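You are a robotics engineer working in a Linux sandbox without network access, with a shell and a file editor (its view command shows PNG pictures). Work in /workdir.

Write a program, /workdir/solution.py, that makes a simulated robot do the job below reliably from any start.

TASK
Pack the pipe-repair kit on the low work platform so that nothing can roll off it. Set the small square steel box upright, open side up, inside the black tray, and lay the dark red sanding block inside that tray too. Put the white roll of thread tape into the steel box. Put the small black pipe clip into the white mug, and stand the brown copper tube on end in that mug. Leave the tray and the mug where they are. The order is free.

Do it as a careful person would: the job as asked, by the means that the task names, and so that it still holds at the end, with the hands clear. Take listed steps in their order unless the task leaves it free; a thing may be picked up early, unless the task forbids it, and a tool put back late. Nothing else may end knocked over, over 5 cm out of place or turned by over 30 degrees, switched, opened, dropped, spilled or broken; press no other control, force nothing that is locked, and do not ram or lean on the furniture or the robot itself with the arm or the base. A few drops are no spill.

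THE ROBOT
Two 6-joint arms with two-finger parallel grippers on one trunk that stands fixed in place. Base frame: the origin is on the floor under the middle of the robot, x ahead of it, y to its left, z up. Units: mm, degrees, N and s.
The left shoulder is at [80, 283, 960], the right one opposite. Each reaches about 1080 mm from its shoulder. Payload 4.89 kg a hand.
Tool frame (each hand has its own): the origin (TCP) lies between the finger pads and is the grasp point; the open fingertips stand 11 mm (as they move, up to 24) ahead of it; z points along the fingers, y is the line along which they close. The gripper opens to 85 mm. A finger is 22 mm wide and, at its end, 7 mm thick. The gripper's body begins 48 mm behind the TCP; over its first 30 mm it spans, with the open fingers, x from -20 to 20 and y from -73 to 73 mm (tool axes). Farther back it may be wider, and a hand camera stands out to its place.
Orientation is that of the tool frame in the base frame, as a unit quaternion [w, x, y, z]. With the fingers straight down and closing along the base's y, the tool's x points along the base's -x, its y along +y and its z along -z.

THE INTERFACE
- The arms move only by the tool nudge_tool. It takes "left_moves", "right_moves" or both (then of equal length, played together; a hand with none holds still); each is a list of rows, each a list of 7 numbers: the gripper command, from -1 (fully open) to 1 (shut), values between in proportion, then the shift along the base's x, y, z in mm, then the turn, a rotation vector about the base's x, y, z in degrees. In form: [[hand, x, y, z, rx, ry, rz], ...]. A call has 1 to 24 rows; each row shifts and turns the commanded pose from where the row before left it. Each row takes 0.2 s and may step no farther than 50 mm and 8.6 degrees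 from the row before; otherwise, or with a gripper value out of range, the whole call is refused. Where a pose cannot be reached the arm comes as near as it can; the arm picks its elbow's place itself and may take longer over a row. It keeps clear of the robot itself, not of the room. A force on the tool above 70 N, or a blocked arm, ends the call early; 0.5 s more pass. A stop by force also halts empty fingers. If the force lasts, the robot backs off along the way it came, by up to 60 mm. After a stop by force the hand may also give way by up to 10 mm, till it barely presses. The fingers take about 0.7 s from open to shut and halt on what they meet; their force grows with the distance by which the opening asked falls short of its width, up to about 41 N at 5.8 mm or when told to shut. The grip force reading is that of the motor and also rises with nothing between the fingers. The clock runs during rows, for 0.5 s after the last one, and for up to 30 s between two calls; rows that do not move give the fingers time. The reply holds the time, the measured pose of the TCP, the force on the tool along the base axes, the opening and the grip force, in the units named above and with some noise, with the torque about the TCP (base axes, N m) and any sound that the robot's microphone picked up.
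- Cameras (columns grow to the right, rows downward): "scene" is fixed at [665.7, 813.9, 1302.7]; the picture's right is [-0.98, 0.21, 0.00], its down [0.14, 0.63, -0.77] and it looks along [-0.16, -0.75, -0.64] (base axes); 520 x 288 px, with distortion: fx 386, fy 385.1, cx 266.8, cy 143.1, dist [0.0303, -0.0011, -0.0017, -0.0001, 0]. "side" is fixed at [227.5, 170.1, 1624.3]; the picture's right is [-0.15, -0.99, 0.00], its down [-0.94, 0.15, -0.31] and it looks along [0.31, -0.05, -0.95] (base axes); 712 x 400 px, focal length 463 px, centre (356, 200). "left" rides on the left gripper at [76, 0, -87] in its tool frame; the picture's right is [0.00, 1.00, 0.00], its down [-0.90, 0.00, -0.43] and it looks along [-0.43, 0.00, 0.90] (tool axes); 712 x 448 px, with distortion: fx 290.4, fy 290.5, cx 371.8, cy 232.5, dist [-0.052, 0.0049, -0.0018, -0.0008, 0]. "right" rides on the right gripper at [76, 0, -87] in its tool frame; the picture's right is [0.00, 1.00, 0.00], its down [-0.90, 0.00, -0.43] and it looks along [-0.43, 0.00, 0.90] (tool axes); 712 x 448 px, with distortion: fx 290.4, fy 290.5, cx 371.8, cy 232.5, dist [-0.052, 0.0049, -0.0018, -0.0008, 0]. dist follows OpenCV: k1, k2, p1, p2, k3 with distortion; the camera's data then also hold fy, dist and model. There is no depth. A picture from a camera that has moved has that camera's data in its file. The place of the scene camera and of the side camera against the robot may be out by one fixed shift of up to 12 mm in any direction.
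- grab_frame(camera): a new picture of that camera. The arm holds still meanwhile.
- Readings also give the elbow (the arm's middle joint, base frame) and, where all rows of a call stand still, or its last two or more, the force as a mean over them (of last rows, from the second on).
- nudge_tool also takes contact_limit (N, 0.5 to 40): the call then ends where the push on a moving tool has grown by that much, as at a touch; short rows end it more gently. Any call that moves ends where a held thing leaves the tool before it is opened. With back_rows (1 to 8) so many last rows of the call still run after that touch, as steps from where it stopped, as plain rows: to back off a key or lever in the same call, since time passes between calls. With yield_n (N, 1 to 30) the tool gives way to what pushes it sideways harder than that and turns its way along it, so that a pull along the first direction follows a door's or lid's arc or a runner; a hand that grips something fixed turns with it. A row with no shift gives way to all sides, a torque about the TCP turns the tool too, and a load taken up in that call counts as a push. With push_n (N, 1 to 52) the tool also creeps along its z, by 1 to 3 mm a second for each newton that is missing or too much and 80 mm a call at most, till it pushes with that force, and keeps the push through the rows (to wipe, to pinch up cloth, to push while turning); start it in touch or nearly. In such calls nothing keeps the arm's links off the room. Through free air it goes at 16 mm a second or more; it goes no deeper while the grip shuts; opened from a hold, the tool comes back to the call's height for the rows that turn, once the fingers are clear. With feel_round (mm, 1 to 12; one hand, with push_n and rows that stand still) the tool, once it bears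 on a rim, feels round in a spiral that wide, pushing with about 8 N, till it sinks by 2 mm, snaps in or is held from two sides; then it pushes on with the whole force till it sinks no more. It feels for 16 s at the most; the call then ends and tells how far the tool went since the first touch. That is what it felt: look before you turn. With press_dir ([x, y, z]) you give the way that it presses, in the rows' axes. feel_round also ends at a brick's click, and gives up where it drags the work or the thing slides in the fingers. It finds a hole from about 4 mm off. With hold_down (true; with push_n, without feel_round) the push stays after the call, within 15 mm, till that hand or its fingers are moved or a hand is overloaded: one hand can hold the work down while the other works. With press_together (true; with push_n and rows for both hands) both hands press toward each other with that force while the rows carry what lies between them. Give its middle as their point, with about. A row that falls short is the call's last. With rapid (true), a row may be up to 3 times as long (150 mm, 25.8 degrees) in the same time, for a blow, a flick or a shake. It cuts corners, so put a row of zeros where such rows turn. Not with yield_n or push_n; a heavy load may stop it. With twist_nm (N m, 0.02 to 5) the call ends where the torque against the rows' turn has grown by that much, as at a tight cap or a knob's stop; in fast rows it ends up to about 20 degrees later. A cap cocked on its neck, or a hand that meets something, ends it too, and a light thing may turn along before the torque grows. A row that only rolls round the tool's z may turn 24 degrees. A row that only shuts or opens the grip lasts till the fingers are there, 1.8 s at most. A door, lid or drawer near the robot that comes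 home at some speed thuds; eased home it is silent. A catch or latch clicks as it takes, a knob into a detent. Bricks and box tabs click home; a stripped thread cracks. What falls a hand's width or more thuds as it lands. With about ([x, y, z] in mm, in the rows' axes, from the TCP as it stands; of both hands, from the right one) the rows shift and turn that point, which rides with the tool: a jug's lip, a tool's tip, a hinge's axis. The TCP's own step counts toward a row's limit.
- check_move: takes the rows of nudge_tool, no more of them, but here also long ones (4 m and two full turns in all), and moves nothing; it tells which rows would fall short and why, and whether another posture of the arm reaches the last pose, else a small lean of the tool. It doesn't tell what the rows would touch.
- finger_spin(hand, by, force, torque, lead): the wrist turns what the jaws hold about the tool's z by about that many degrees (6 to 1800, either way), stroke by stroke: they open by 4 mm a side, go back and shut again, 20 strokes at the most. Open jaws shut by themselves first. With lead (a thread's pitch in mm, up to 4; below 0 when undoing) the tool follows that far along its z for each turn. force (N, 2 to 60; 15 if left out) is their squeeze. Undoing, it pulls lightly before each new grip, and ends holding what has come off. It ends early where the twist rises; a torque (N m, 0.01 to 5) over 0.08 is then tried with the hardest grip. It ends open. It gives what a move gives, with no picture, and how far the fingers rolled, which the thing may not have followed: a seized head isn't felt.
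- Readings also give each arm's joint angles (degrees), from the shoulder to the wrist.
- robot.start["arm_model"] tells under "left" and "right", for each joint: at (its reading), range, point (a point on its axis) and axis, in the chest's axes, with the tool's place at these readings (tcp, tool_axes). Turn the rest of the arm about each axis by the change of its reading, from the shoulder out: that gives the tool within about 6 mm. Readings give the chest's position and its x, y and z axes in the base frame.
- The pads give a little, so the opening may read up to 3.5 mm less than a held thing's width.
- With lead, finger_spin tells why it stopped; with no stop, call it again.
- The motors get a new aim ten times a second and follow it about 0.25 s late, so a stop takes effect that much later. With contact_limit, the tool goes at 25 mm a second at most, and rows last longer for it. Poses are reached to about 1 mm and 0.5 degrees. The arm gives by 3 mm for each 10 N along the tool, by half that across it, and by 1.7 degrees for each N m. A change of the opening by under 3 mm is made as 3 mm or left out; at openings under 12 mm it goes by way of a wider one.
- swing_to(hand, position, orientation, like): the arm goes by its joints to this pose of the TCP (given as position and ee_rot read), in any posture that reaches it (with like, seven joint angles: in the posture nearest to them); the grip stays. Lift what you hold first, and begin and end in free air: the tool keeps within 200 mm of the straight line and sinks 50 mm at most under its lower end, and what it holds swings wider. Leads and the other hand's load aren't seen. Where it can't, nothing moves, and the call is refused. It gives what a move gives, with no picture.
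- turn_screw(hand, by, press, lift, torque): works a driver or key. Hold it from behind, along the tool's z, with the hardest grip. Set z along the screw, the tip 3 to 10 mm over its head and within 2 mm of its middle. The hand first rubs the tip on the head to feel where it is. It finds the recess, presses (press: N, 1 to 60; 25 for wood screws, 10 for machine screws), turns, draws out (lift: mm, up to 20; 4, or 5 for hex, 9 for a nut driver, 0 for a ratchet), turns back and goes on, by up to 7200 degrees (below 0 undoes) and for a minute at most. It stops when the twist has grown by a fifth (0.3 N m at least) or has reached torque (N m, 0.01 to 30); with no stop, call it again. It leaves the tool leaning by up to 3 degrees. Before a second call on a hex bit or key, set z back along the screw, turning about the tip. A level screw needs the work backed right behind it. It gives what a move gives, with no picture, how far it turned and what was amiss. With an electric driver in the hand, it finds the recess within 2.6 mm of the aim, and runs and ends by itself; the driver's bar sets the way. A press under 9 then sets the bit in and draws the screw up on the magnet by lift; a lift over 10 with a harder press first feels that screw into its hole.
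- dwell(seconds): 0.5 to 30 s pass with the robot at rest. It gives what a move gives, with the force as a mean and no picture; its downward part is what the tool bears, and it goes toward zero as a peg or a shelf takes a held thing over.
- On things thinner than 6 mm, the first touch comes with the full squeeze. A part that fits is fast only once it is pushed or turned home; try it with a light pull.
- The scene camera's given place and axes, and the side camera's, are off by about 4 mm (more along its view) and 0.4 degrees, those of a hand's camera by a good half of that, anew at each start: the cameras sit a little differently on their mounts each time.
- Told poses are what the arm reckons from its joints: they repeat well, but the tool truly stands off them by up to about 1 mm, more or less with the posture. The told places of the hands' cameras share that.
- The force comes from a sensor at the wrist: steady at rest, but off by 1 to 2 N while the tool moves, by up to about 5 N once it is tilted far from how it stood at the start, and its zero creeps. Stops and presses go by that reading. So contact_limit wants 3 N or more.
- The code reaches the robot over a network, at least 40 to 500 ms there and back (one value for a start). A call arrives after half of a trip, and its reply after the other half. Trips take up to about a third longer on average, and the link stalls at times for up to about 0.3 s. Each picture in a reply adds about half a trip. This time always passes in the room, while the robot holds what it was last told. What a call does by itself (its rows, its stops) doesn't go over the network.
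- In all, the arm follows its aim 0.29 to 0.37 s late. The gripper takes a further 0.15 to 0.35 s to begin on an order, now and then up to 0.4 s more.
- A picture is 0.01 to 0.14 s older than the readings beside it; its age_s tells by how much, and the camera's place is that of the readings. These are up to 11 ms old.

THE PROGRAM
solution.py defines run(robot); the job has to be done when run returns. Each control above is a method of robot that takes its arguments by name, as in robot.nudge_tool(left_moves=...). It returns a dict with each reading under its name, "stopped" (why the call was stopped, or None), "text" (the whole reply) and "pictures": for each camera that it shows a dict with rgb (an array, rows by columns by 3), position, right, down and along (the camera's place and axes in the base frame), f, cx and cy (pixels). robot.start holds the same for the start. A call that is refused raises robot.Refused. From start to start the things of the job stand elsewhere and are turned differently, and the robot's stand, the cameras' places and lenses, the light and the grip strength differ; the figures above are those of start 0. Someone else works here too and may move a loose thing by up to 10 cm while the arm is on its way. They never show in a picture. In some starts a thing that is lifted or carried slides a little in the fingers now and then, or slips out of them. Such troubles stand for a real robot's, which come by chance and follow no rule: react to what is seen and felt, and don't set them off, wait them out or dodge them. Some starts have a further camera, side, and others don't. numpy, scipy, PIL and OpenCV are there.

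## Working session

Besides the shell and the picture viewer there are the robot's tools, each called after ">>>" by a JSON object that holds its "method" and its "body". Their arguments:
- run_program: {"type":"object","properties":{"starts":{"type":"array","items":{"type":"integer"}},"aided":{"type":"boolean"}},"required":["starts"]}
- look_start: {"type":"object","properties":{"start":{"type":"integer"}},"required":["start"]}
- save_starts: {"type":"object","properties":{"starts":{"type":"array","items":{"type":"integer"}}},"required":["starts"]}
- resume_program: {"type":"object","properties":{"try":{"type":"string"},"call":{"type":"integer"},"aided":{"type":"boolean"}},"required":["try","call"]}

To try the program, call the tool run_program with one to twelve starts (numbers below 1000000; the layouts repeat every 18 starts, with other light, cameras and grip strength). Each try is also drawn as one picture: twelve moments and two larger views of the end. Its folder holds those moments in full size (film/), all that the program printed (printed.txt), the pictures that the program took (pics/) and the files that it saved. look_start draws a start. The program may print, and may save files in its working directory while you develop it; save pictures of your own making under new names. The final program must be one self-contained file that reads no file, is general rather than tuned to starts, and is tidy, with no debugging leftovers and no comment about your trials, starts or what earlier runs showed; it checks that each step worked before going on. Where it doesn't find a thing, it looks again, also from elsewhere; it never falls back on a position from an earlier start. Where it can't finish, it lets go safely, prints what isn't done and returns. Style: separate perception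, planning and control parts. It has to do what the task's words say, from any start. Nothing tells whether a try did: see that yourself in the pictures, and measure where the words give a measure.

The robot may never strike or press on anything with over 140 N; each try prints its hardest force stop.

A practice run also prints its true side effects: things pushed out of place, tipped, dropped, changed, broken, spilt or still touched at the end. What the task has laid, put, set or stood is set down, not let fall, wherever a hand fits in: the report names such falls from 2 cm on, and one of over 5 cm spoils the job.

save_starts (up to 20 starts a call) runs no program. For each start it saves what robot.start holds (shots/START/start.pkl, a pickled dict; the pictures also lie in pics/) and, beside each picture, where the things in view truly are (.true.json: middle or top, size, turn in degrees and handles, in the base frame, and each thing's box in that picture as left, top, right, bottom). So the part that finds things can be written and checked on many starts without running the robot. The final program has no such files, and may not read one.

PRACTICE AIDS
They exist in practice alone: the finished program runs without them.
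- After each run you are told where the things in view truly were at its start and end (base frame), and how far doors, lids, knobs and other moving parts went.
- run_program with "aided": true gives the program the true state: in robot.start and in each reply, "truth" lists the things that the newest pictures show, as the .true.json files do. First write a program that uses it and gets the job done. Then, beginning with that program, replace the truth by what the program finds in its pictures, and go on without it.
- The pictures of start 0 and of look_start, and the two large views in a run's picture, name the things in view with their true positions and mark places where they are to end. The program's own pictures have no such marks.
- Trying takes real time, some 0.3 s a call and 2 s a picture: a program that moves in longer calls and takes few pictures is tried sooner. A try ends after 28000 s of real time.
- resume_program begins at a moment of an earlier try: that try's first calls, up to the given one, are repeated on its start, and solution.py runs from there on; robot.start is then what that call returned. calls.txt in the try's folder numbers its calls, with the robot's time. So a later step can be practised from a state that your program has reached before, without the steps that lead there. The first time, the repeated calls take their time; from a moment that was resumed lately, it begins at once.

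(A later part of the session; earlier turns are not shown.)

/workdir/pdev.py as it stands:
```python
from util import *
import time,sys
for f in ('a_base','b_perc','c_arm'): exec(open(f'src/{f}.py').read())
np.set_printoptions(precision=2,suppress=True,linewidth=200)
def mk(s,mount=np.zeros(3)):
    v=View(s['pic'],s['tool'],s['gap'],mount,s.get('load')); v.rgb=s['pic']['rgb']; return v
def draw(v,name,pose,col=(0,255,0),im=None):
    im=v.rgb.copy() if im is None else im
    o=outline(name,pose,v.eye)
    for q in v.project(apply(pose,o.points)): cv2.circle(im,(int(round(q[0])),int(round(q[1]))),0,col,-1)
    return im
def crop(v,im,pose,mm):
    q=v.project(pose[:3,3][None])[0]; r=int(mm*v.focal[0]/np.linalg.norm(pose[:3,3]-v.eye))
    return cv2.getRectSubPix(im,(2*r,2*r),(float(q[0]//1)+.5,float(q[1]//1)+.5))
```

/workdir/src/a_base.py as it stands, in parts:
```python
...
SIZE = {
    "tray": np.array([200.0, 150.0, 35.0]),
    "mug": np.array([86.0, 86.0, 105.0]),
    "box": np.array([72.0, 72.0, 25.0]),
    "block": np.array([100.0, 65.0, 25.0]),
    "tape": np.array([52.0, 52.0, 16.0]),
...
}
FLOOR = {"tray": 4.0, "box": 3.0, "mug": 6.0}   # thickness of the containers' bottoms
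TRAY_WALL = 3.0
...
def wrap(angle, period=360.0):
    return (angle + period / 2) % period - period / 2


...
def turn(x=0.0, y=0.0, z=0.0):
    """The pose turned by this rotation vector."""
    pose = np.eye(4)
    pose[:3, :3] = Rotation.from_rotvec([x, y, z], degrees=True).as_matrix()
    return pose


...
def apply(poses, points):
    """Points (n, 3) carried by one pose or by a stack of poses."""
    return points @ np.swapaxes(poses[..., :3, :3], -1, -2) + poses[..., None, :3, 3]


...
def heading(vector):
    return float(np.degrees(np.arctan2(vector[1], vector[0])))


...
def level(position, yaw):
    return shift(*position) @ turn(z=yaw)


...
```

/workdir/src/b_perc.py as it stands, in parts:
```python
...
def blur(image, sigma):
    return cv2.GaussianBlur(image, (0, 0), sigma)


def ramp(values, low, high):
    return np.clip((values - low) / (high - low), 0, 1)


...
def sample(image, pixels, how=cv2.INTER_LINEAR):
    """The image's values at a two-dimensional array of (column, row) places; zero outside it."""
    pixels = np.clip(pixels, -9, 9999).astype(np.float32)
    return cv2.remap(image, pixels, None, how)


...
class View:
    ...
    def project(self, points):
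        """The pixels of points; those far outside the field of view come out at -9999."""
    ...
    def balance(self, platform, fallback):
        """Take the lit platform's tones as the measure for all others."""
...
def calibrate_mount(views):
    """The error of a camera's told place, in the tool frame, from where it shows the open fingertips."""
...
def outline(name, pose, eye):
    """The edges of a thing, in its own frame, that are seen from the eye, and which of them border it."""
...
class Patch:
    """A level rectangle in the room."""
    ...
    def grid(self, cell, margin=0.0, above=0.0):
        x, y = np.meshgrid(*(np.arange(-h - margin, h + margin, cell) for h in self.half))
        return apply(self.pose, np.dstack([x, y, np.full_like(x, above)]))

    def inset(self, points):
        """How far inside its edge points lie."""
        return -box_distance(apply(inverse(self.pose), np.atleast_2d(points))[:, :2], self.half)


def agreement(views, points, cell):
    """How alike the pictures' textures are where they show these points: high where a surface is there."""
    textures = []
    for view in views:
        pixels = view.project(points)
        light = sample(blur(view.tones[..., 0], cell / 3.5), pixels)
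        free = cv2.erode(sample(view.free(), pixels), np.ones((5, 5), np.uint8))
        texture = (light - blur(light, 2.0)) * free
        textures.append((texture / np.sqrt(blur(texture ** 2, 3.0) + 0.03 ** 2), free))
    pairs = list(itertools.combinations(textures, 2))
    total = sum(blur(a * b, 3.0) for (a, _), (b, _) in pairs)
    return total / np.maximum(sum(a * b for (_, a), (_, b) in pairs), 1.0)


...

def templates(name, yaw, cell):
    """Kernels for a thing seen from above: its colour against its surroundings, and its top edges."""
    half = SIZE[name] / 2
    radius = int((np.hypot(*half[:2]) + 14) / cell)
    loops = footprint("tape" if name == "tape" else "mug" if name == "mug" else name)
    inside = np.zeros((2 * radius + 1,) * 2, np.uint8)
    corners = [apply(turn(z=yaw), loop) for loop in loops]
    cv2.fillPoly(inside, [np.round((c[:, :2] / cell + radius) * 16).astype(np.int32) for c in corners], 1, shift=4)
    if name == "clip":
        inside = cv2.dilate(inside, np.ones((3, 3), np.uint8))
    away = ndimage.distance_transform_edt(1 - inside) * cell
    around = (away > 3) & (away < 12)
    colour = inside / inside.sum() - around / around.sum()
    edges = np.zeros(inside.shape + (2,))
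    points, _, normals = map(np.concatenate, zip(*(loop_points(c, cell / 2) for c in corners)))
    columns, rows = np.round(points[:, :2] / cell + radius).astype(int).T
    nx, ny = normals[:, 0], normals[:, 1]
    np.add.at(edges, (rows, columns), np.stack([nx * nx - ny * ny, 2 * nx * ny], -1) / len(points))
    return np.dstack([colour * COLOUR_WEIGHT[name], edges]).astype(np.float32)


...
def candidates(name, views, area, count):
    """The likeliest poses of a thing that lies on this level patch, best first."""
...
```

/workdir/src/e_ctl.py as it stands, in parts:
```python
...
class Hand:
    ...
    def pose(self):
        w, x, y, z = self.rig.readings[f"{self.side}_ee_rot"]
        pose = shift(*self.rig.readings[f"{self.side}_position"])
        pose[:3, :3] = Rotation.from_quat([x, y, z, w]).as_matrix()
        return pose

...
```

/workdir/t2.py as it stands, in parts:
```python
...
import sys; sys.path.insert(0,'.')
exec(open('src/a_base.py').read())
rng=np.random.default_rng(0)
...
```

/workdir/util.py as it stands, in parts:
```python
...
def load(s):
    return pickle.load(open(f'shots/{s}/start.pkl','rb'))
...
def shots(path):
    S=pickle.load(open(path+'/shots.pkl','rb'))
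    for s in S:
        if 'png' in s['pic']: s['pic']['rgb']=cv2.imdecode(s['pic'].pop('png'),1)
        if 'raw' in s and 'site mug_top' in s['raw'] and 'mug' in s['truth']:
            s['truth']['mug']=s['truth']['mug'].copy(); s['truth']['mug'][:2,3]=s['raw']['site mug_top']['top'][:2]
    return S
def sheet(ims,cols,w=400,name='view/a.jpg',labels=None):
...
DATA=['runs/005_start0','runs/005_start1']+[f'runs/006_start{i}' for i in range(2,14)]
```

View /workdir/view/a.jpg

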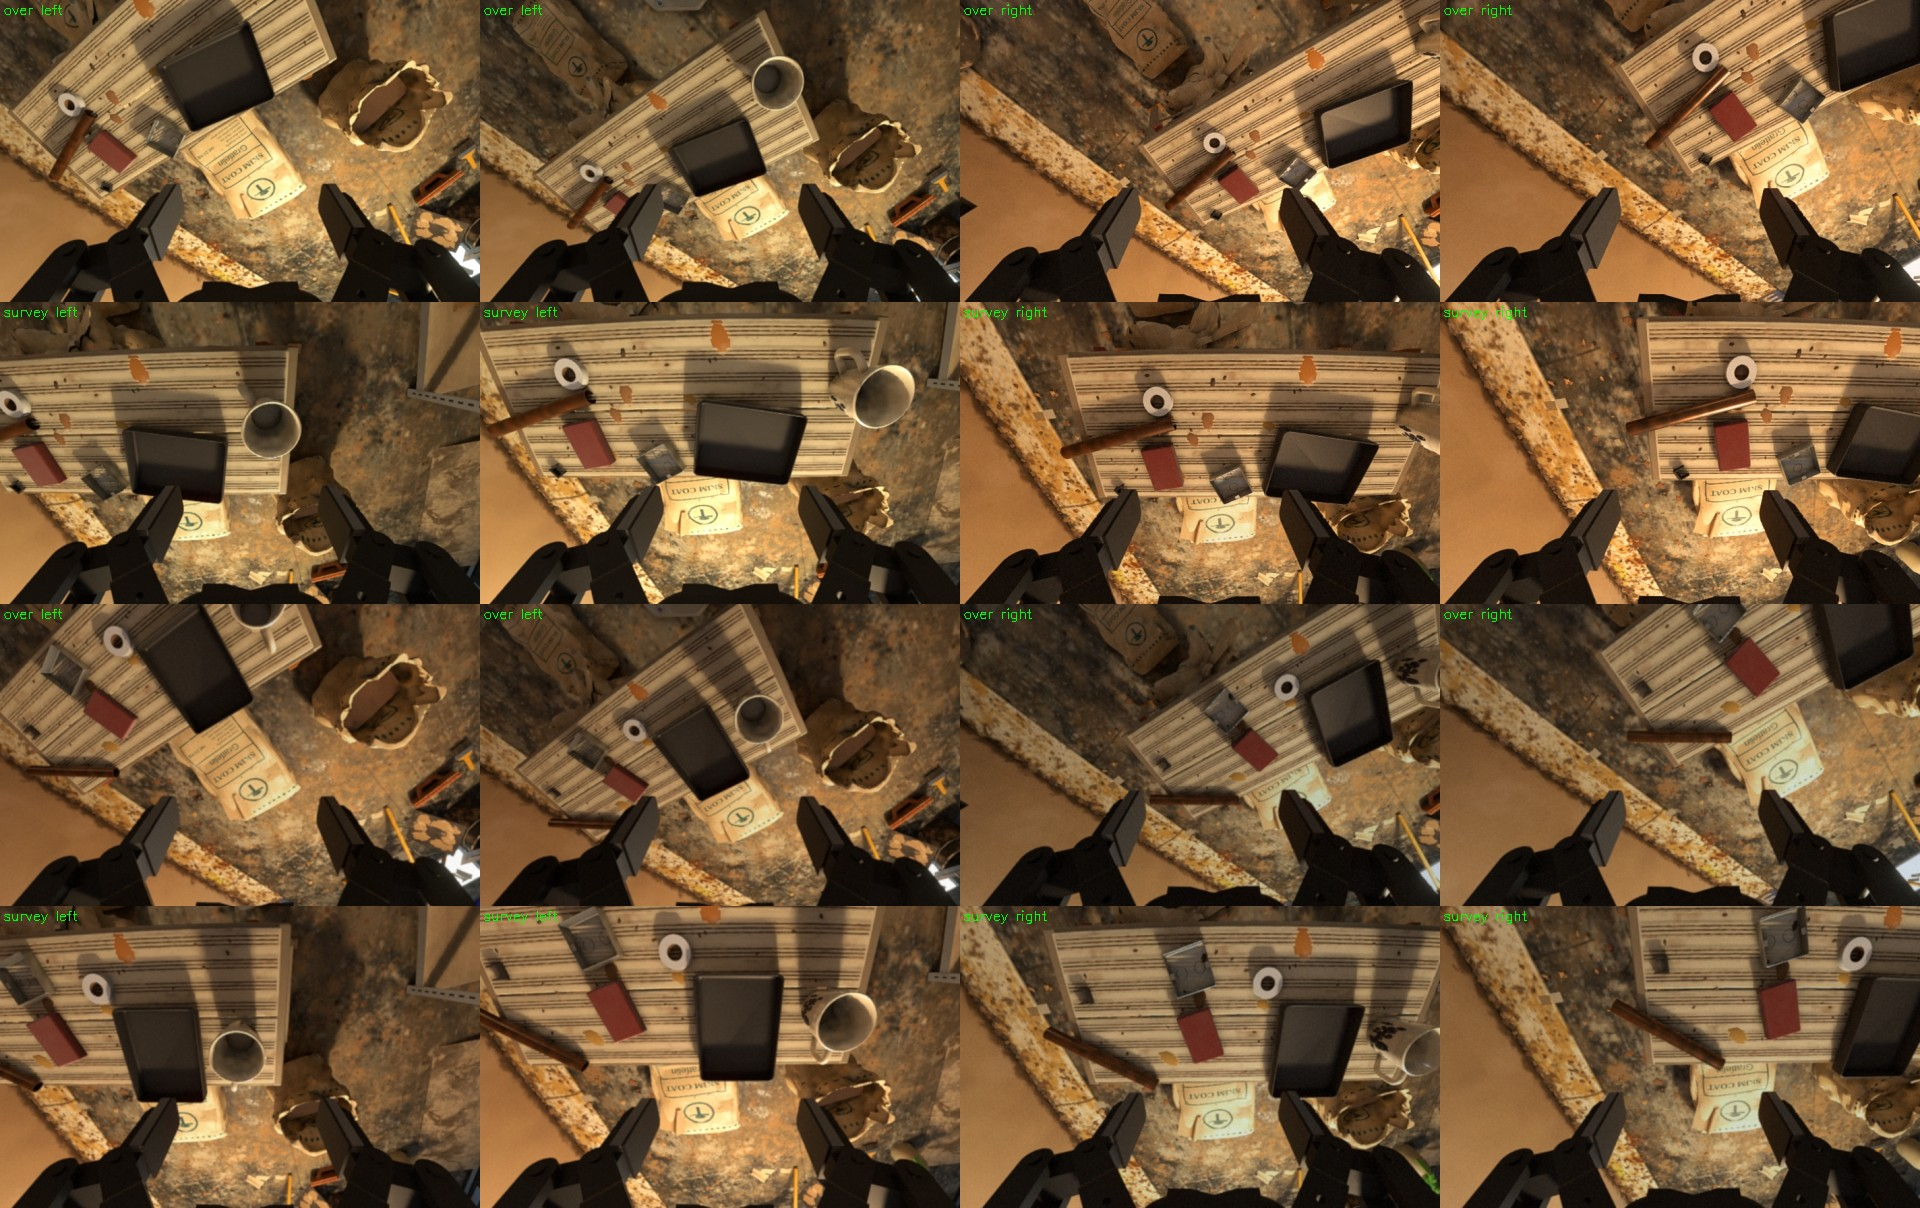

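```bash
cd /workdir; python - <<'E'
import re
s=open('src/b_perc.py').read()
a=s.index('def agreement('); b=s.index('def templates(')
new='''def agreement(view_sets, points, cell):
    """How alike the textures are where one camera's pictures show these points: high where a surface is there."""
    total, pairs = 0.0, 0.0
    for views in view_sets:
        textures = []
        for view in views:
            pixels = view.project(points)
            light = sample(blur(view.tones[..., 0], cell / 3.5), pixels)
            free = cv2.erode(sample(view.free(), pixels), np.ones((5, 5), np.uint8))
            texture = (light - blur(light, 2.0)) * free
            textures.append((texture / np.sqrt(blur(texture ** 2, 3.0) + 0.03 ** 2), free))
        for (a, a_free), (b, b_free) in itertools.combinations(textures, 2):
            total, pairs = total + blur(a * b, 3.0), pairs + a_free * b_free
    return ramp(total / np.maximum(pairs, 1.0), 0.25, 0.6), np.minimum(pairs, 1.0)


def find_platform(view_sets):
    """The work platform: the level rectangle in front of the robot on which the pictures agree."""
    room = Patch(level((680, 0, 0), 0), 1000, 1400)

    def area(z, cell):
        return agreement(view_sets, room.grid(cell, above=z), cell)[0].sum()

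    z = max(np.arange(380, 760, 6.0), key=lambda z: area(z, 6.0))
    z = max(np.arange(z - 6, z + 6.1, 1.0), key=lambda z: area(z, 4.0))
    cell = 5.0
    points = room.grid(cell, above=z)
    flat, covered = agreement(view_sets, points, cell)
    votes = ((flat - 0.25) * covered).astype(np.float32)
    window = Patch(np.eye(4), 160 * cell, 160 * cell).grid(cell, cell / 2)

    def best_place(yaw):
        inside = Patch(turn(z=yaw), *PLATFORM).inset(window.reshape(-1, 3)).reshape(window.shape[:2]) > 0
        scores = cv2.filter2D(votes, -1, (inside / inside.sum()).astype(np.float32), borderType=cv2.BORDER_CONSTANT)
        return scores.max(), yaw, points[np.unravel_index(scores.argmax(), scores.shape)]

    score, yaw, centre = max((best_place(yaw) for yaw in range(0, 180, 2)), key=lambda found: found[0])
    DBG.append((score,flat))
    return Patch(level(centre, yaw), *PLATFORM) if score > 0.05 else None
DBG=[]


'''
open('src/b_perc.py','w').write(s[:a]+new+s[b:])
s=open('src/a_base.py').read()
s=s.replace('FLOOR = {','PLATFORM = (725.0, 305.0)\nFLOOR = {')
open('src/a_base.py','w').write(s)
E
cat > t3.py <<'E'
from pdev import *
out={}
for r in DATA:
    S=shots(r); t=time.time()
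    mount={sd:calibrate_mount([mk(s) for s in S if s['side']==sd and s['tag']=='over']) for sd in('left','right')}
    m2={sd:calibrate_mount([mk(s) for s in S if s['side']==sd and s['tag']!='over']) for sd in('left','right')}
    V=[[mk(s,mount[sd]) for s in S if s['tag']=='over' and s['side']==sd] for sd in mount]
    t=time.time(); P=find_platform(V); hp=S[-1]['raw']['hop-up platform']
    print(r[5:],mount['left'],mount['right'],'d',m2['left']-mount['left'],m2['right']-mount['right'],P.pose[:3,3]-[*hp['centre'][:2],569],round(wrap(heading(P.pose[:3,0])-hp['yaw'],180),1),round(DBG[-1][0],2),round(time.time()-t,1))
    out[r]=(mount,P.pose,P.half)
pickle.dump(out,open('cal.pkl','wb')); sheet([d[1].T for d in DBG],5,300)
E
python t3.py
```

```text
005_start0 [-2.33 -1.42  4.67] [-0.14 -1.52 -0.83] d [0.22 0.58 0.05] [-0.12  0.52  0.38] [-2.  3.  1.] -2.0 0.38 3.2
005_start1 [0.99 1.03 2.42] [-0.7   3.42  0.2 ] d [0.15 0.06 0.66] [-1.33 -0.96  0.37] [-3. -2.  0.] -2.0 0.45 6.1
006_start2 [ 0.71 -0.35 -0.47] [-1.65 -1.51 -0.4 ] d [0.19 0.   0.92] [-0.97  0.56  0.3 ] [-3.  3.  1.] -2.0 0.41 3.7
006_start3 [-1.92  0.02  1.08] [-2.37  0.86  2.81] d [-0.08 -0.38  0.47] [-0.74  0.01  0.76] [-13.  -2.   0.] 0.0 0.44 4.8
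006_start4 [-1.24  0.   -0.02] [ 0.19 -0.48  0.49] d [-0.39 -0.09  0.75] [-0.67  0.18  0.14] [-8.  4.  1.] -1.0 0.41 3.2
006_start5 [-0.1   0.74  2.8 ] [-1.01 -1.52 -0.82] d [-0.11 -0.19  0.38] [-0.41  0.31  0.49] [ -3. -12.   1.] 0.0 0.38 3.0
006_start6 [-0.1   1.52  0.79] [ 1.05  0.06 -0.24] d [-1.02  0.13  0.81] [0.18 0.9  0.19] [-2. -6.  2.] -2.0 0.43 2.7
006_start7 [ 0.64 -0.53 -0.42] [-2.82  0.2  -1.08] d [-0.62 -0.38 -0.15] [-0.35  1.04  0.21] [-8.  3.  1.] -2.0 0.37 3.1
006_start8 [1.   1.   4.36] [ 0.72 -0.17 -3.  ] d [-0.45  0.4   1.27] [-0.96  0.07  1.18] [-2. -1.  1.] -3.0 0.39 2.8
006_start9 [-1.58 -3.33 -0.67] [-2.91 -1.95  1.44] d [-0.15 -0.03  0.48] [-0.18  1.19  0.7 ] [-13.   8.   1.] -3.0 0.43 3.0
006_start10 [-2.11  0.92 -1.39] [-0.06 -0.93 -1.33] d [-0.39 -0.63  0.64] [-0.59  0.48  0.39] [-3. -2.  0.] -3.0 0.42 3.2
006_start11 [-1.32  1.98  0.3 ] [ 0.13 -0.15 -2.34] d [-0.69  0.08  1.31] [-0.09  0.02 -0.23] [-8.  3.  2.] -2.0 0.46 3.1
006_start12 [-6.08  1.42  6.15] [ 1.88  0.94 -1.43] d [ 0.4  -0.42 -0.89] [-0.47 -0.58  0.18] [-8.  3. -1.] -2.0 0.43 3.2
006_start13 [ 0.52 -0.46  1.94] [ 0.41 -3.47 -2.91] d [ 0.18 -0.19 -0.18] [-0.15  0.29  1.09] [  7. -22.   1.] -2.0 0.36 3.2
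```

View /workdir/view/a.jpg

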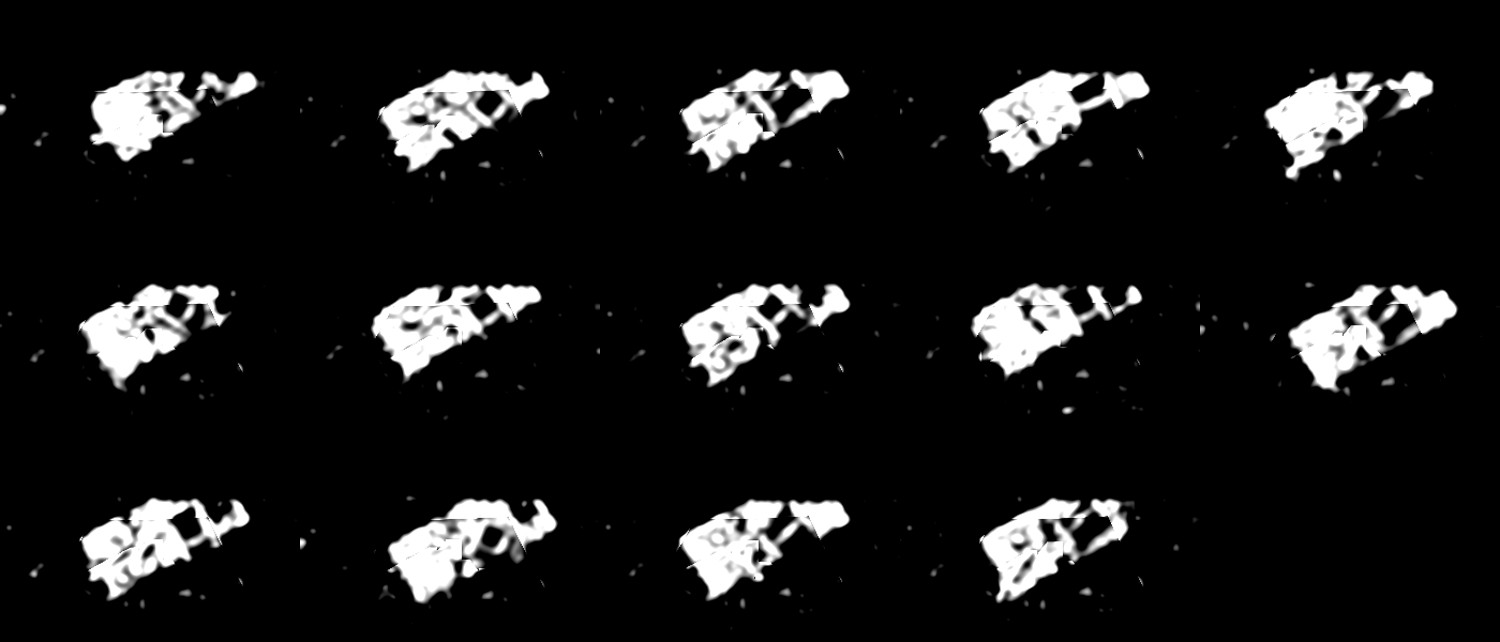

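```bash
cd /workdir; cat >> pdev.py <<'E'
CAL=pickle.load(open('cal.pkl','rb')) if os.path.exists('cal.pkl') else {}
def setup(r):
    S=shots(r); mount,pp,half=CAL[r]; P=Patch(pp,*half*2); white={}
    for s in S:
        s['v']=None
    def V(s):
        if s['v'] is None:
            s['v']=mk(s,mount[s['side']])
            if s['side'] not in white:
                white[s['side']]=mk(next(q for q in S if q['side']==s['side']),mount[s['side']]).balance(P,None)
            s['v'].balance(P,white[s['side']])
        return s['v']
    return S,P,V
SYM={'tray':180,'block':180,'box':90,'tube':180,'clip':360,'tape':1e-6,'mug':1e-6}
def err(n,p,t): return np.r_[p[:3,3]-t[:3,3],wrap(heading(p[:3,0])-heading(t[:3,0]),SYM[n])]
E
cat > t6.py <<'E'
from pdev import *
tags=sys.argv[1].split(',')
for r in DATA:
    S,P,V=setup(r); Q=[s for s in S if s['tag'] in tags]; views=[V(s) for s in Q]; T=Q[-1]['truth']; line=r[9:]
    t=time.time()
    for n in SIZE:
        c=candidates(n,views,P,3)
        e=[np.linalg.norm(err(n,p,T[n])[:2]) for p,_ in c]; i=int(np.argmin(e))
        line+=f" | {n} {i if e[i]<15 else 'X'} {c[i][1]:.2f}/{max(c[j][1] for j in range(3) if j!=i):.2f} e{e[i]:.0f},{err(n,c[i][0],T[n])[3]:.0f}"
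    print(line,round(time.time()-t,1))
E
python t6.py over; python t6.py survey
```

```text
start0 | tray 0 1.04/0.46 e3,-2 | mug 0 0.90/0.34 e2,0 | box 0 0.89/0.55 e1,-2 | block 0 1.76/0.90 e2,3 | tape 0 1.54/0.57 e0,0 | clip 0 0.92/0.67 e2,12 | tube 0 1.90/1.62 e1,-0 5.5
start1 | tray 0 1.00/0.46 e5,2 | mug 0 0.90/0.38 e0,0 | box 0 0.96/0.54 e3,-3 | block 0 1.76/0.83 e6,-3 | tape 0 1.49/0.39 e3,0 | clip 0 0.98/0.70 e6,-8 | tube 0 1.47/1.27 e3,1 5.6
start2 | tray 0 1.11/0.46 e2,-2 | mug 0 0.95/0.36 e1,0 | box 0 1.02/0.55 e3,1 | block 0 1.73/0.89 e3,5 | tape 0 1.36/0.39 e2,0 | clip 0 1.10/0.64 e3,9 | tube 0 1.49/1.28 e1,0 4.9
start3 | tray 0 0.96/0.38 e6,3 | mug 0 1.07/0.30 e4,0 | box 0 1.07/0.61 e2,2 | block 0 1.81/0.88 e4,-1 | tape 0 1.44/0.47 e1,0 | clip 0 1.23/0.71 e2,-2 | tube 0 1.48/1.32 e2,0 4.4
start4 | tray 0 1.07/0.53 e4,2 | mug 0 1.04/0.32 e2,-0 | box 0 1.08/0.51 e3,2 | block 0 1.99/0.94 e4,3 | tape 0 1.43/0.42 e2,0 | clip 0 1.04/0.74 e3,-9 | tube 0 1.43/1.28 e5,-1 4.8
start5 | tray 0 1.16/0.47 e5,-0 | mug 0 1.13/0.38 e2,0 | box 0 0.93/0.65 e1,0 | block 0 1.66/0.80 e4,-4 | tape 0 1.43/0.44 e2,0 | clip 0 1.09/0.69 e4,2 | tube 0 1.23/1.09 e2,-1 5.4
start6 | tray 0 1.01/0.49 e6,-1 | mug 0 1.00/0.30 e1,0 | box 0 0.93/0.56 e1,-1 | block 0 2.04/0.97 e4,2 | tape 0 1.44/0.49 e1,0 | clip 0 0.84/0.65 e3,7 | tube 0 1.34/1.20 e3,-1 4.9
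start7 | tray 0 0.99/0.52 e3,1 | mug 0 0.86/0.31 e1,0 | box 0 0.92/0.50 e2,0 | block 0 1.51/0.74 e4,-3 | tape 0 1.35/0.45 e2,0 | clip 0 1.07/0.61 e2,1 | tube 0 1.34/1.21 e7,1 5.3
start8 | tray 0 0.99/0.50 e7,-2 | mug 0 0.87/0.31 e2,0 | box 0 0.92/0.53 e3,-1 | block 0 1.70/0.88 e5,0 | tape 0 1.20/0.38 e2,0 | clip 0 0.99/0.64 e2,3 | tube 0 1.59/1.37 e2,-1 5.8
start9 | tray 0 1.06/0.49 e4,-2 | mug 0 1.02/0.37 e2,0 | box 0 0.90/0.54 e4,1 | block 0 1.77/0.96 e5,-4 | tape 0 1.30/0.50 e5,0 | clip 0 0.91/0.75 e6,6 | tube 0 1.31/1.22 e5,-1 6.2
start10 | tray 0 1.07/0.52 e3,-1 | mug 0 0.90/0.27 e2,0 | box 0 0.96/0.50 e1,-3 | block 0 1.92/0.92 e5,1 | tape 0 1.41/0.41 e3,0 | clip 0 1.01/0.68 e3,-7 | tube 0 1.42/1.26 e5,-2 6.1
start11 | tray 0 1.07/0.43 e5,2 | mug 0 0.91/0.34 e3,0 | box 0 0.99/0.54 e2,1 | block 0 1.96/0.90 e4,0 | tape 0 1.47/0.41 e0,0 | clip 0 1.01/0.64 e2,-4 | tube 0 1.25/1.14 e2,-1 6.2
start12 | tray 0 1.05/0.51 e5,-2 | mug 0 1.07/0.35 e1,0 | box 0 0.90/0.59 e5,1 | block 0 1.91/1.00 e5,0 | tape 0 1.42/0.46 e3,0 | clip 0 1.21/0.66 e4,5 | tube 0 1.45/1.26 e3,-1 6.2
start13 | tray 0 1.05/0.53 e3,-2 | mug 0 1.11/0.36 e3,0 | box 0 0.87/0.57 e3,2 | block 0 1.65/0.85 e5,0 | tape 0 1.35/0.35 e2,0 | clip 0 0.85/0.72 e2,3 | tube 0 1.50/1.34 e3,1 6.2
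start0 | tray 0 1.03/0.45 e5,-2 | mug 0 0.86/0.29 e1,0 | box 0 0.93/0.54 e1,-2 | block 0 1.77/0.95 e4,3 | tape 0 1.56/0.32 e0,0 | clip 0 0.89/0.74 e2,12 | tube 0 1.83/1.55 e2,-0 6.1
start1 | tray 0 0.99/0.49 e4,-3 | mug 0 0.95/0.34 e2,0 | box 0 0.59/0.52 e4,-1 | block 0 1.72/0.84 e6,-3 | tape 0 1.53/0.31 e3,0 | clip 0 0.94/0.73 e3,12 | tube 0 1.45/1.29 e3,1 4.6
start2 | tray 0 1.13/0.49 e3,-2 | mug 0 0.94/0.29 e1,0 | box 0 0.98/0.61 e2,1 | block 0 1.74/0.82 e5,5 | tape 0 1.31/0.33 e3,0 | clip 0 0.97/0.67 e4,9 | tube 0 1.45/1.24 e1,0 4.6
start3 | tray 0 0.90/0.40 e6,-2 | mug 0 1.02/0.31 e2,0 | box 0 1.06/0.69 e4,2 | block 0 1.76/0.77 e5,-1 | tape 0 1.48/0.37 e2,0 | clip 0 1.13/0.70 e2,-2 | tube 0 1.46/1.29 e2,0 4.7
start4 | tray 0 1.12/0.57 e4,2 | mug 0 1.00/0.33 e1,-0 | box 0 1.11/0.67 e1,2 | block 0 1.97/0.93 e4,3 | tape 0 1.50/0.44 e2,0 | clip 0 1.09/0.72 e1,-9 | tube 0 1.45/1.32 e3,-1 5.7
start5 | tray 0 1.12/0.44 e4,-0 | mug 0 1.00/0.29 e1,0 | box 0 0.96/0.53 e2,0 | block 0 1.71/0.80 e4,-4 | tape 0 1.46/0.32 e2,0 | clip 0 0.98/0.70 e4,2 | tube 0 1.25/1.09 e0,-1 5.5
start6 | tray 0 0.99/0.45 e6,-1 | mug 0 0.93/0.31 e1,0 | box 0 0.94/0.51 e3,-1 | block 0 1.99/0.90 e5,2 | tape 0 1.47/0.33 e1,0 | clip 0 0.93/0.78 e3,7 | tube 0 1.38/1.24 e3,-1 5.6
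start7 | tray 0 1.01/0.44 e5,1 | mug 0 0.84/0.34 e3,0 | box 0 0.92/0.49 e2,0 | block 0 1.57/0.74 e5,-3 | tape 0 1.29/0.29 e1,0 | clip 0 1.19/0.65 e1,1 | tube 0 1.40/1.25 e5,1 5.5
start8 | tray 0 0.99/0.46 e5,-2 | mug 0 0.90/0.25 e2,0 | box 0 1.01/0.46 e2,-1 | block 0 1.77/0.86 e5,0 | tape 0 1.26/0.32 e1,0 | clip 0 1.03/0.72 e3,3 | tube 0 1.64/1.41 e2,-1 5.8
start9 | tray 0 1.06/0.45 e4,-2 | mug 0 1.06/0.39 e2,0 | box 0 0.98/0.55 e3,1 | block 0 1.63/0.83 e9,6 | tape 0 1.29/0.28 e3,0 | clip 0 0.96/0.63 e4,6 | tube 0 1.24/1.10 e2,-1 5.4
start10 | tray 0 0.94/0.47 e5,-1 | mug 0 0.84/0.37 e1,0 | box 0 0.95/0.51 e1,-3 | block 0 1.92/0.97 e3,1 | tape 0 1.31/0.33 e3,0 | clip 0 0.95/0.71 e4,-7 | tube 0 1.41/1.27 e5,-2 4.4
start11 | tray 0 1.05/0.49 e7,2 | mug 0 0.86/0.41 e1,0 | box X 0.58/0.52 e123,21 | block 0 1.83/0.88 e8,0 | tape 0 1.48/0.30 e0,0 | clip 0 1.04/0.68 e3,-4 | tube 0 1.21/1.09 e2,-1 4.3
start12 | tray 0 1.06/0.42 e4,-2 | mug 0 1.05/0.32 e1,0 | box 0 0.93/0.64 e3,1 | block 0 1.86/0.90 e5,0 | tape 0 1.47/0.31 e2,0 | clip 0 1.28/0.71 e4,5 | tube 0 1.42/1.26 e3,-1 5.1
start13 | tray 0 1.08/0.44 e3,-2 | mug 0 0.93/0.32 e2,0 | box 0 0.94/0.61 e3,2 | block 0 1.67/0.81 e7,0 | tape 0 1.37/0.31 e1,0 | clip 0 0.88/0.72 e2,3 | tube 0 1.51/1.35 e3,1 6.2
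```

```bash
cd /workdir; cat > t7.py <<'E'
from pdev import *
rng=np.random.default_rng(1); E={n:[] for n in SIZE}
for r in DATA:
    S,P,V=setup(r); line=r[9:]; t=time.time()
    for n in SIZE:
        Q=[s for s in S if s['tag']==n]
        if not Q: continue
        T=Q[-1]['truth']; others={k:v for k,v in T.items() if k!=n}
        p0=level(T[n][:3,3]+rng.normal(0,[3,3,1.5]),heading(T[n][:3,0])+rng.normal(0,3))
        m=fit(n,p0,[V(s) for s in Q],[6,6,3,0,0,0 if n in('tape','mug') else 10 if n=='clip' else 4],hidden_by=others)
        e=err(n,m.pose,T[n]); E[n].append(np.r_[e,m.score,m.seen])
        line+=f" | {n} {e[0]:.1f},{e[1]:.1f},{e[2]:.1f},{e[3]:.0f} {m.score:.2f}"
    print(line,round(time.time()-t,1))
for n in E: print(n,'mean',np.mean(E[n],0),'sd',np.std(E[n],0))
E
python t7.py
```

```text
start0 | tray -1.4,-0.8,-5.0,0 0.50 | mug 0.1,-0.6,-4.6,0 0.82 | box -0.5,-1.6,-3.7,0 0.55 | block 0.6,-0.1,-6.6,-0 0.59 | tape -0.2,0.3,0.4,0 0.82 | clip -0.1,0.5,-0.2,-1 0.46 | tube -0.3,-0.2,-1.8,-0 0.66 3.6
start1 | tray 0.7,0.0,-4.4,-1 0.52 | mug 0.9,-0.1,-3.6,0 0.83 | box 0.7,-0.4,-3.3,-0 0.57 | block -1.0,-0.1,-7.3,-0 0.54 | tape -1.5,-0.4,-0.6,0 0.77 | clip -1.0,0.3,-0.2,1 0.47 | tube -0.9,1.2,-1.9,0 0.58 3.0
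start2 | tray -0.9,-1.5,-3.3,0 0.79 | mug 4.6,3.1,-22.5,-0 0.65 | box -0.1,-0.3,-2.7,0 0.56 | block -0.3,-0.6,-7.3,-0 0.56 | tape -0.8,-0.4,-1.4,0 0.73 | clip -0.6,-0.7,-1.0,-0 0.37 | tube -0.9,0.9,-1.4,0 0.56 3.0
start3 | tray -1.7,0.7,-5.4,0 0.71 | mug 0.2,0.3,1.5,-0 0.91 | box -0.6,-0.0,-3.3,0 0.63 | block -0.6,1.0,-6.5,-0 0.66 | tape -0.7,0.4,0.3,-0 0.78 | clip -2.2,-0.5,-0.6,0 0.36 | tube -0.9,1.1,-1.2,-0 0.54 3.0
start4 | tray -1.6,-0.8,-3.9,1 0.73 | mug 0.6,0.0,1.6,0 0.86 | box -0.5,-0.2,-0.5,0 0.77 | block -0.9,0.4,-6.1,0 0.66 | tape -1.0,0.6,0.1,0 0.81 | clip -0.5,-1.9,2.0,1 0.50 | tube -0.3,0.1,-1.0,0 0.56 3.0
start5 | tray -0.2,-0.7,-4.2,-0 0.55 | mug -0.4,1.4,0.4,0 0.88 | box 0.5,-0.8,-2.8,0 0.72 | block -0.2,-0.9,-6.5,0 0.48 | tape -0.7,0.1,0.1,0 0.67 | clip 1.8,-0.5,-1.1,0 0.41 | tube -0.5,-0.1,-3.1,0 0.58 3.0
start6 | tray -1.3,-2.0,-3.8,-0 0.62 | mug 6.2,4.2,-19.8,-0 0.63 | box 1.6,0.2,-2.1,1 0.54 | block 1.0,0.2,-7.9,0 0.60 | tape 0.3,-0.3,0.1,-0 0.69 | clip -1.7,-3.1,0.0,-20 0.13 | tube 2.1,-0.2,-2.7,-0 0.50 3.0
start7 | tray -1.6,-0.2,-5.1,0 0.59 | mug -0.6,0.2,-3.8,0 0.90 | box -0.9,1.1,-5.7,1 0.65 | block 0.4,-0.7,-6.4,-0 0.63 | tape 0.4,-1.1,-0.7,0 0.76 | clip 0.6,-1.0,-0.4,0 0.41 | tube 0.4,-0.5,-1.2,-0 0.66 2.9
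start8 | tray -1.4,-1.3,-4.1,0 0.55 | mug 0.4,-0.7,-2.0,0 0.89 | box 0.6,-0.6,-4.2,0 0.51 | block -0.6,-1.8,-6.3,0 0.53 | tape -0.9,-0.1,1.0,-0 0.70 | clip -1.2,-0.5,1.8,-0 0.46 | tube -1.2,-0.8,-3.4,0 0.62 2.2
start9 | tray -1.1,-2.3,-3.4,0 0.76 | mug 6.8,5.1,-18.2,-0 0.58 | box 0.9,-2.1,-2.5,1 0.58 | block -1.4,3.2,-4.8,1 0.63 | tape -0.0,-0.2,0.5,0 0.75 | clip 8.0,10.4,-7.5,-22 0.33 | tube 2.3,3.6,-1.9,0 0.57 2.2
start10 | tray -6.2,-5.5,-31.9,0 0.49 | mug -0.7,-0.2,-3.0,0 0.88 | box 0.5,0.7,-3.4,-0 0.62 | block 0.8,-1.3,-6.3,-0 0.58 | tape -1.2,-1.2,-0.5,0 0.75 | clip -0.5,-1.0,0.4,0 0.48 | tube 0.9,-1.6,-1.4,-0 0.56 2.1
start11 | tray -0.9,-1.2,-4.3,-0 0.49 | mug -0.6,-1.0,-2.6,-0 0.82 | box 0.3,-0.9,-2.5,-0 0.52 | block 0.5,-0.5,-9.4,0 0.66 | tape 0.5,0.6,-0.8,-0 0.79 | clip 0.9,2.6,-0.5,1 0.54 | tube 0.2,2.4,-2.5,-0 0.57 2.2
start12 | tray -0.4,-0.5,-5.7,-1 0.69 | mug 0.2,0.8,-4.7,0 0.95 | box 1.0,0.7,-5.3,-1 0.63 | block -0.2,-1.2,-6.9,0 0.54 | tape -0.6,-1.7,-0.2,-0 0.78 | clip -0.5,-0.4,1.4,1 0.43 | tube -1.6,-1.6,-3.7,0 0.63 2.2
start13 | tray -1.2,-0.3,-3.7,-0 0.60 | mug 5.6,4.6,-25.9,-0 0.66 | box -1.6,-3.9,-12.8,-0 0.47 | block 1.8,-0.6,-11.2,0 0.54 | tape 0.6,-1.3,0.8,-0 0.74 | clip -0.3,2.1,-1.5,0 0.46 | tube -0.8,-0.4,-0.8,0 0.52 2.2
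tray mean [-1.37 -1.16 -6.29 -0.    0.61  0.98] sd [1.47 1.42 7.14 0.42 0.1  0.04]
mug mean [ 1.67  1.23 -7.66  0.    0.8   1.  ] sd [2.69 2.04 9.16 0.   0.12 0.  ]
box mean [ 0.13 -0.58 -3.91  0.16  0.59  1.  ] sd [0.83 1.24 2.76 0.51 0.08 0.  ]
block mean [-0.01 -0.23 -7.1   0.03  0.58  1.  ] sd [0.87 1.18 1.52 0.32 0.05 0.  ]
tape mean [-0.42 -0.34 -0.06  0.    0.75  1.  ] sd [0.65 0.71 0.66 0.   0.04 0.  ]
clip mean [ 0.19  0.45 -0.53 -2.7   0.42  1.  ] sd [2.37 3.1  2.2  7.47 0.09 0.  ]
tube mean [-0.12  0.27 -2.    0.02  0.58  1.  ] sd [1.13 1.39 0.89 0.32 0.04 0.01]
```

```bash
cd /workdir; cat > t8.py <<'E'
from pdev import *
ims=[]
def big(v,n,pose,mm,W=480):
    q=v.project(pose[:3,3][None])[0]; r=mm*v.focal[0]/np.linalg.norm(pose[:3,3]-v.eye); k=W/2/r
    M=np.array([[k,0,W/2-k*q[0]],[0,k,W/2-k*q[1]]]); im=cv2.warpAffine(v.rgb,M,(W,W),flags=cv2.INTER_CUBIC)
    im=(255*(im/255.)**.7).astype(np.uint8)
    o=outline(n,pose,v.eye)
    for p in v.project(apply(pose,o.points))@M[:,:2].T+M[:,2]: cv2.circle(im,(int(p[0]*16),int(p[1]*16)),20,(0,255,0),-1,cv2.LINE_AA,4)
    return im
if __name__=='__main__':
  for r in [DATA[i] for i in (3,5,9)]:
    S,P,V=setup(r)
    for n,mm in (('block',70),('box',58),('tray',135),('mug',70)):
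        s=[s for s in S if s['tag']==n][0]
        ims.append(big(V(s),n,s['truth'][n],mm))
  sheet(ims,4,480)
E
python t8.py
```

```text
(no output)
```

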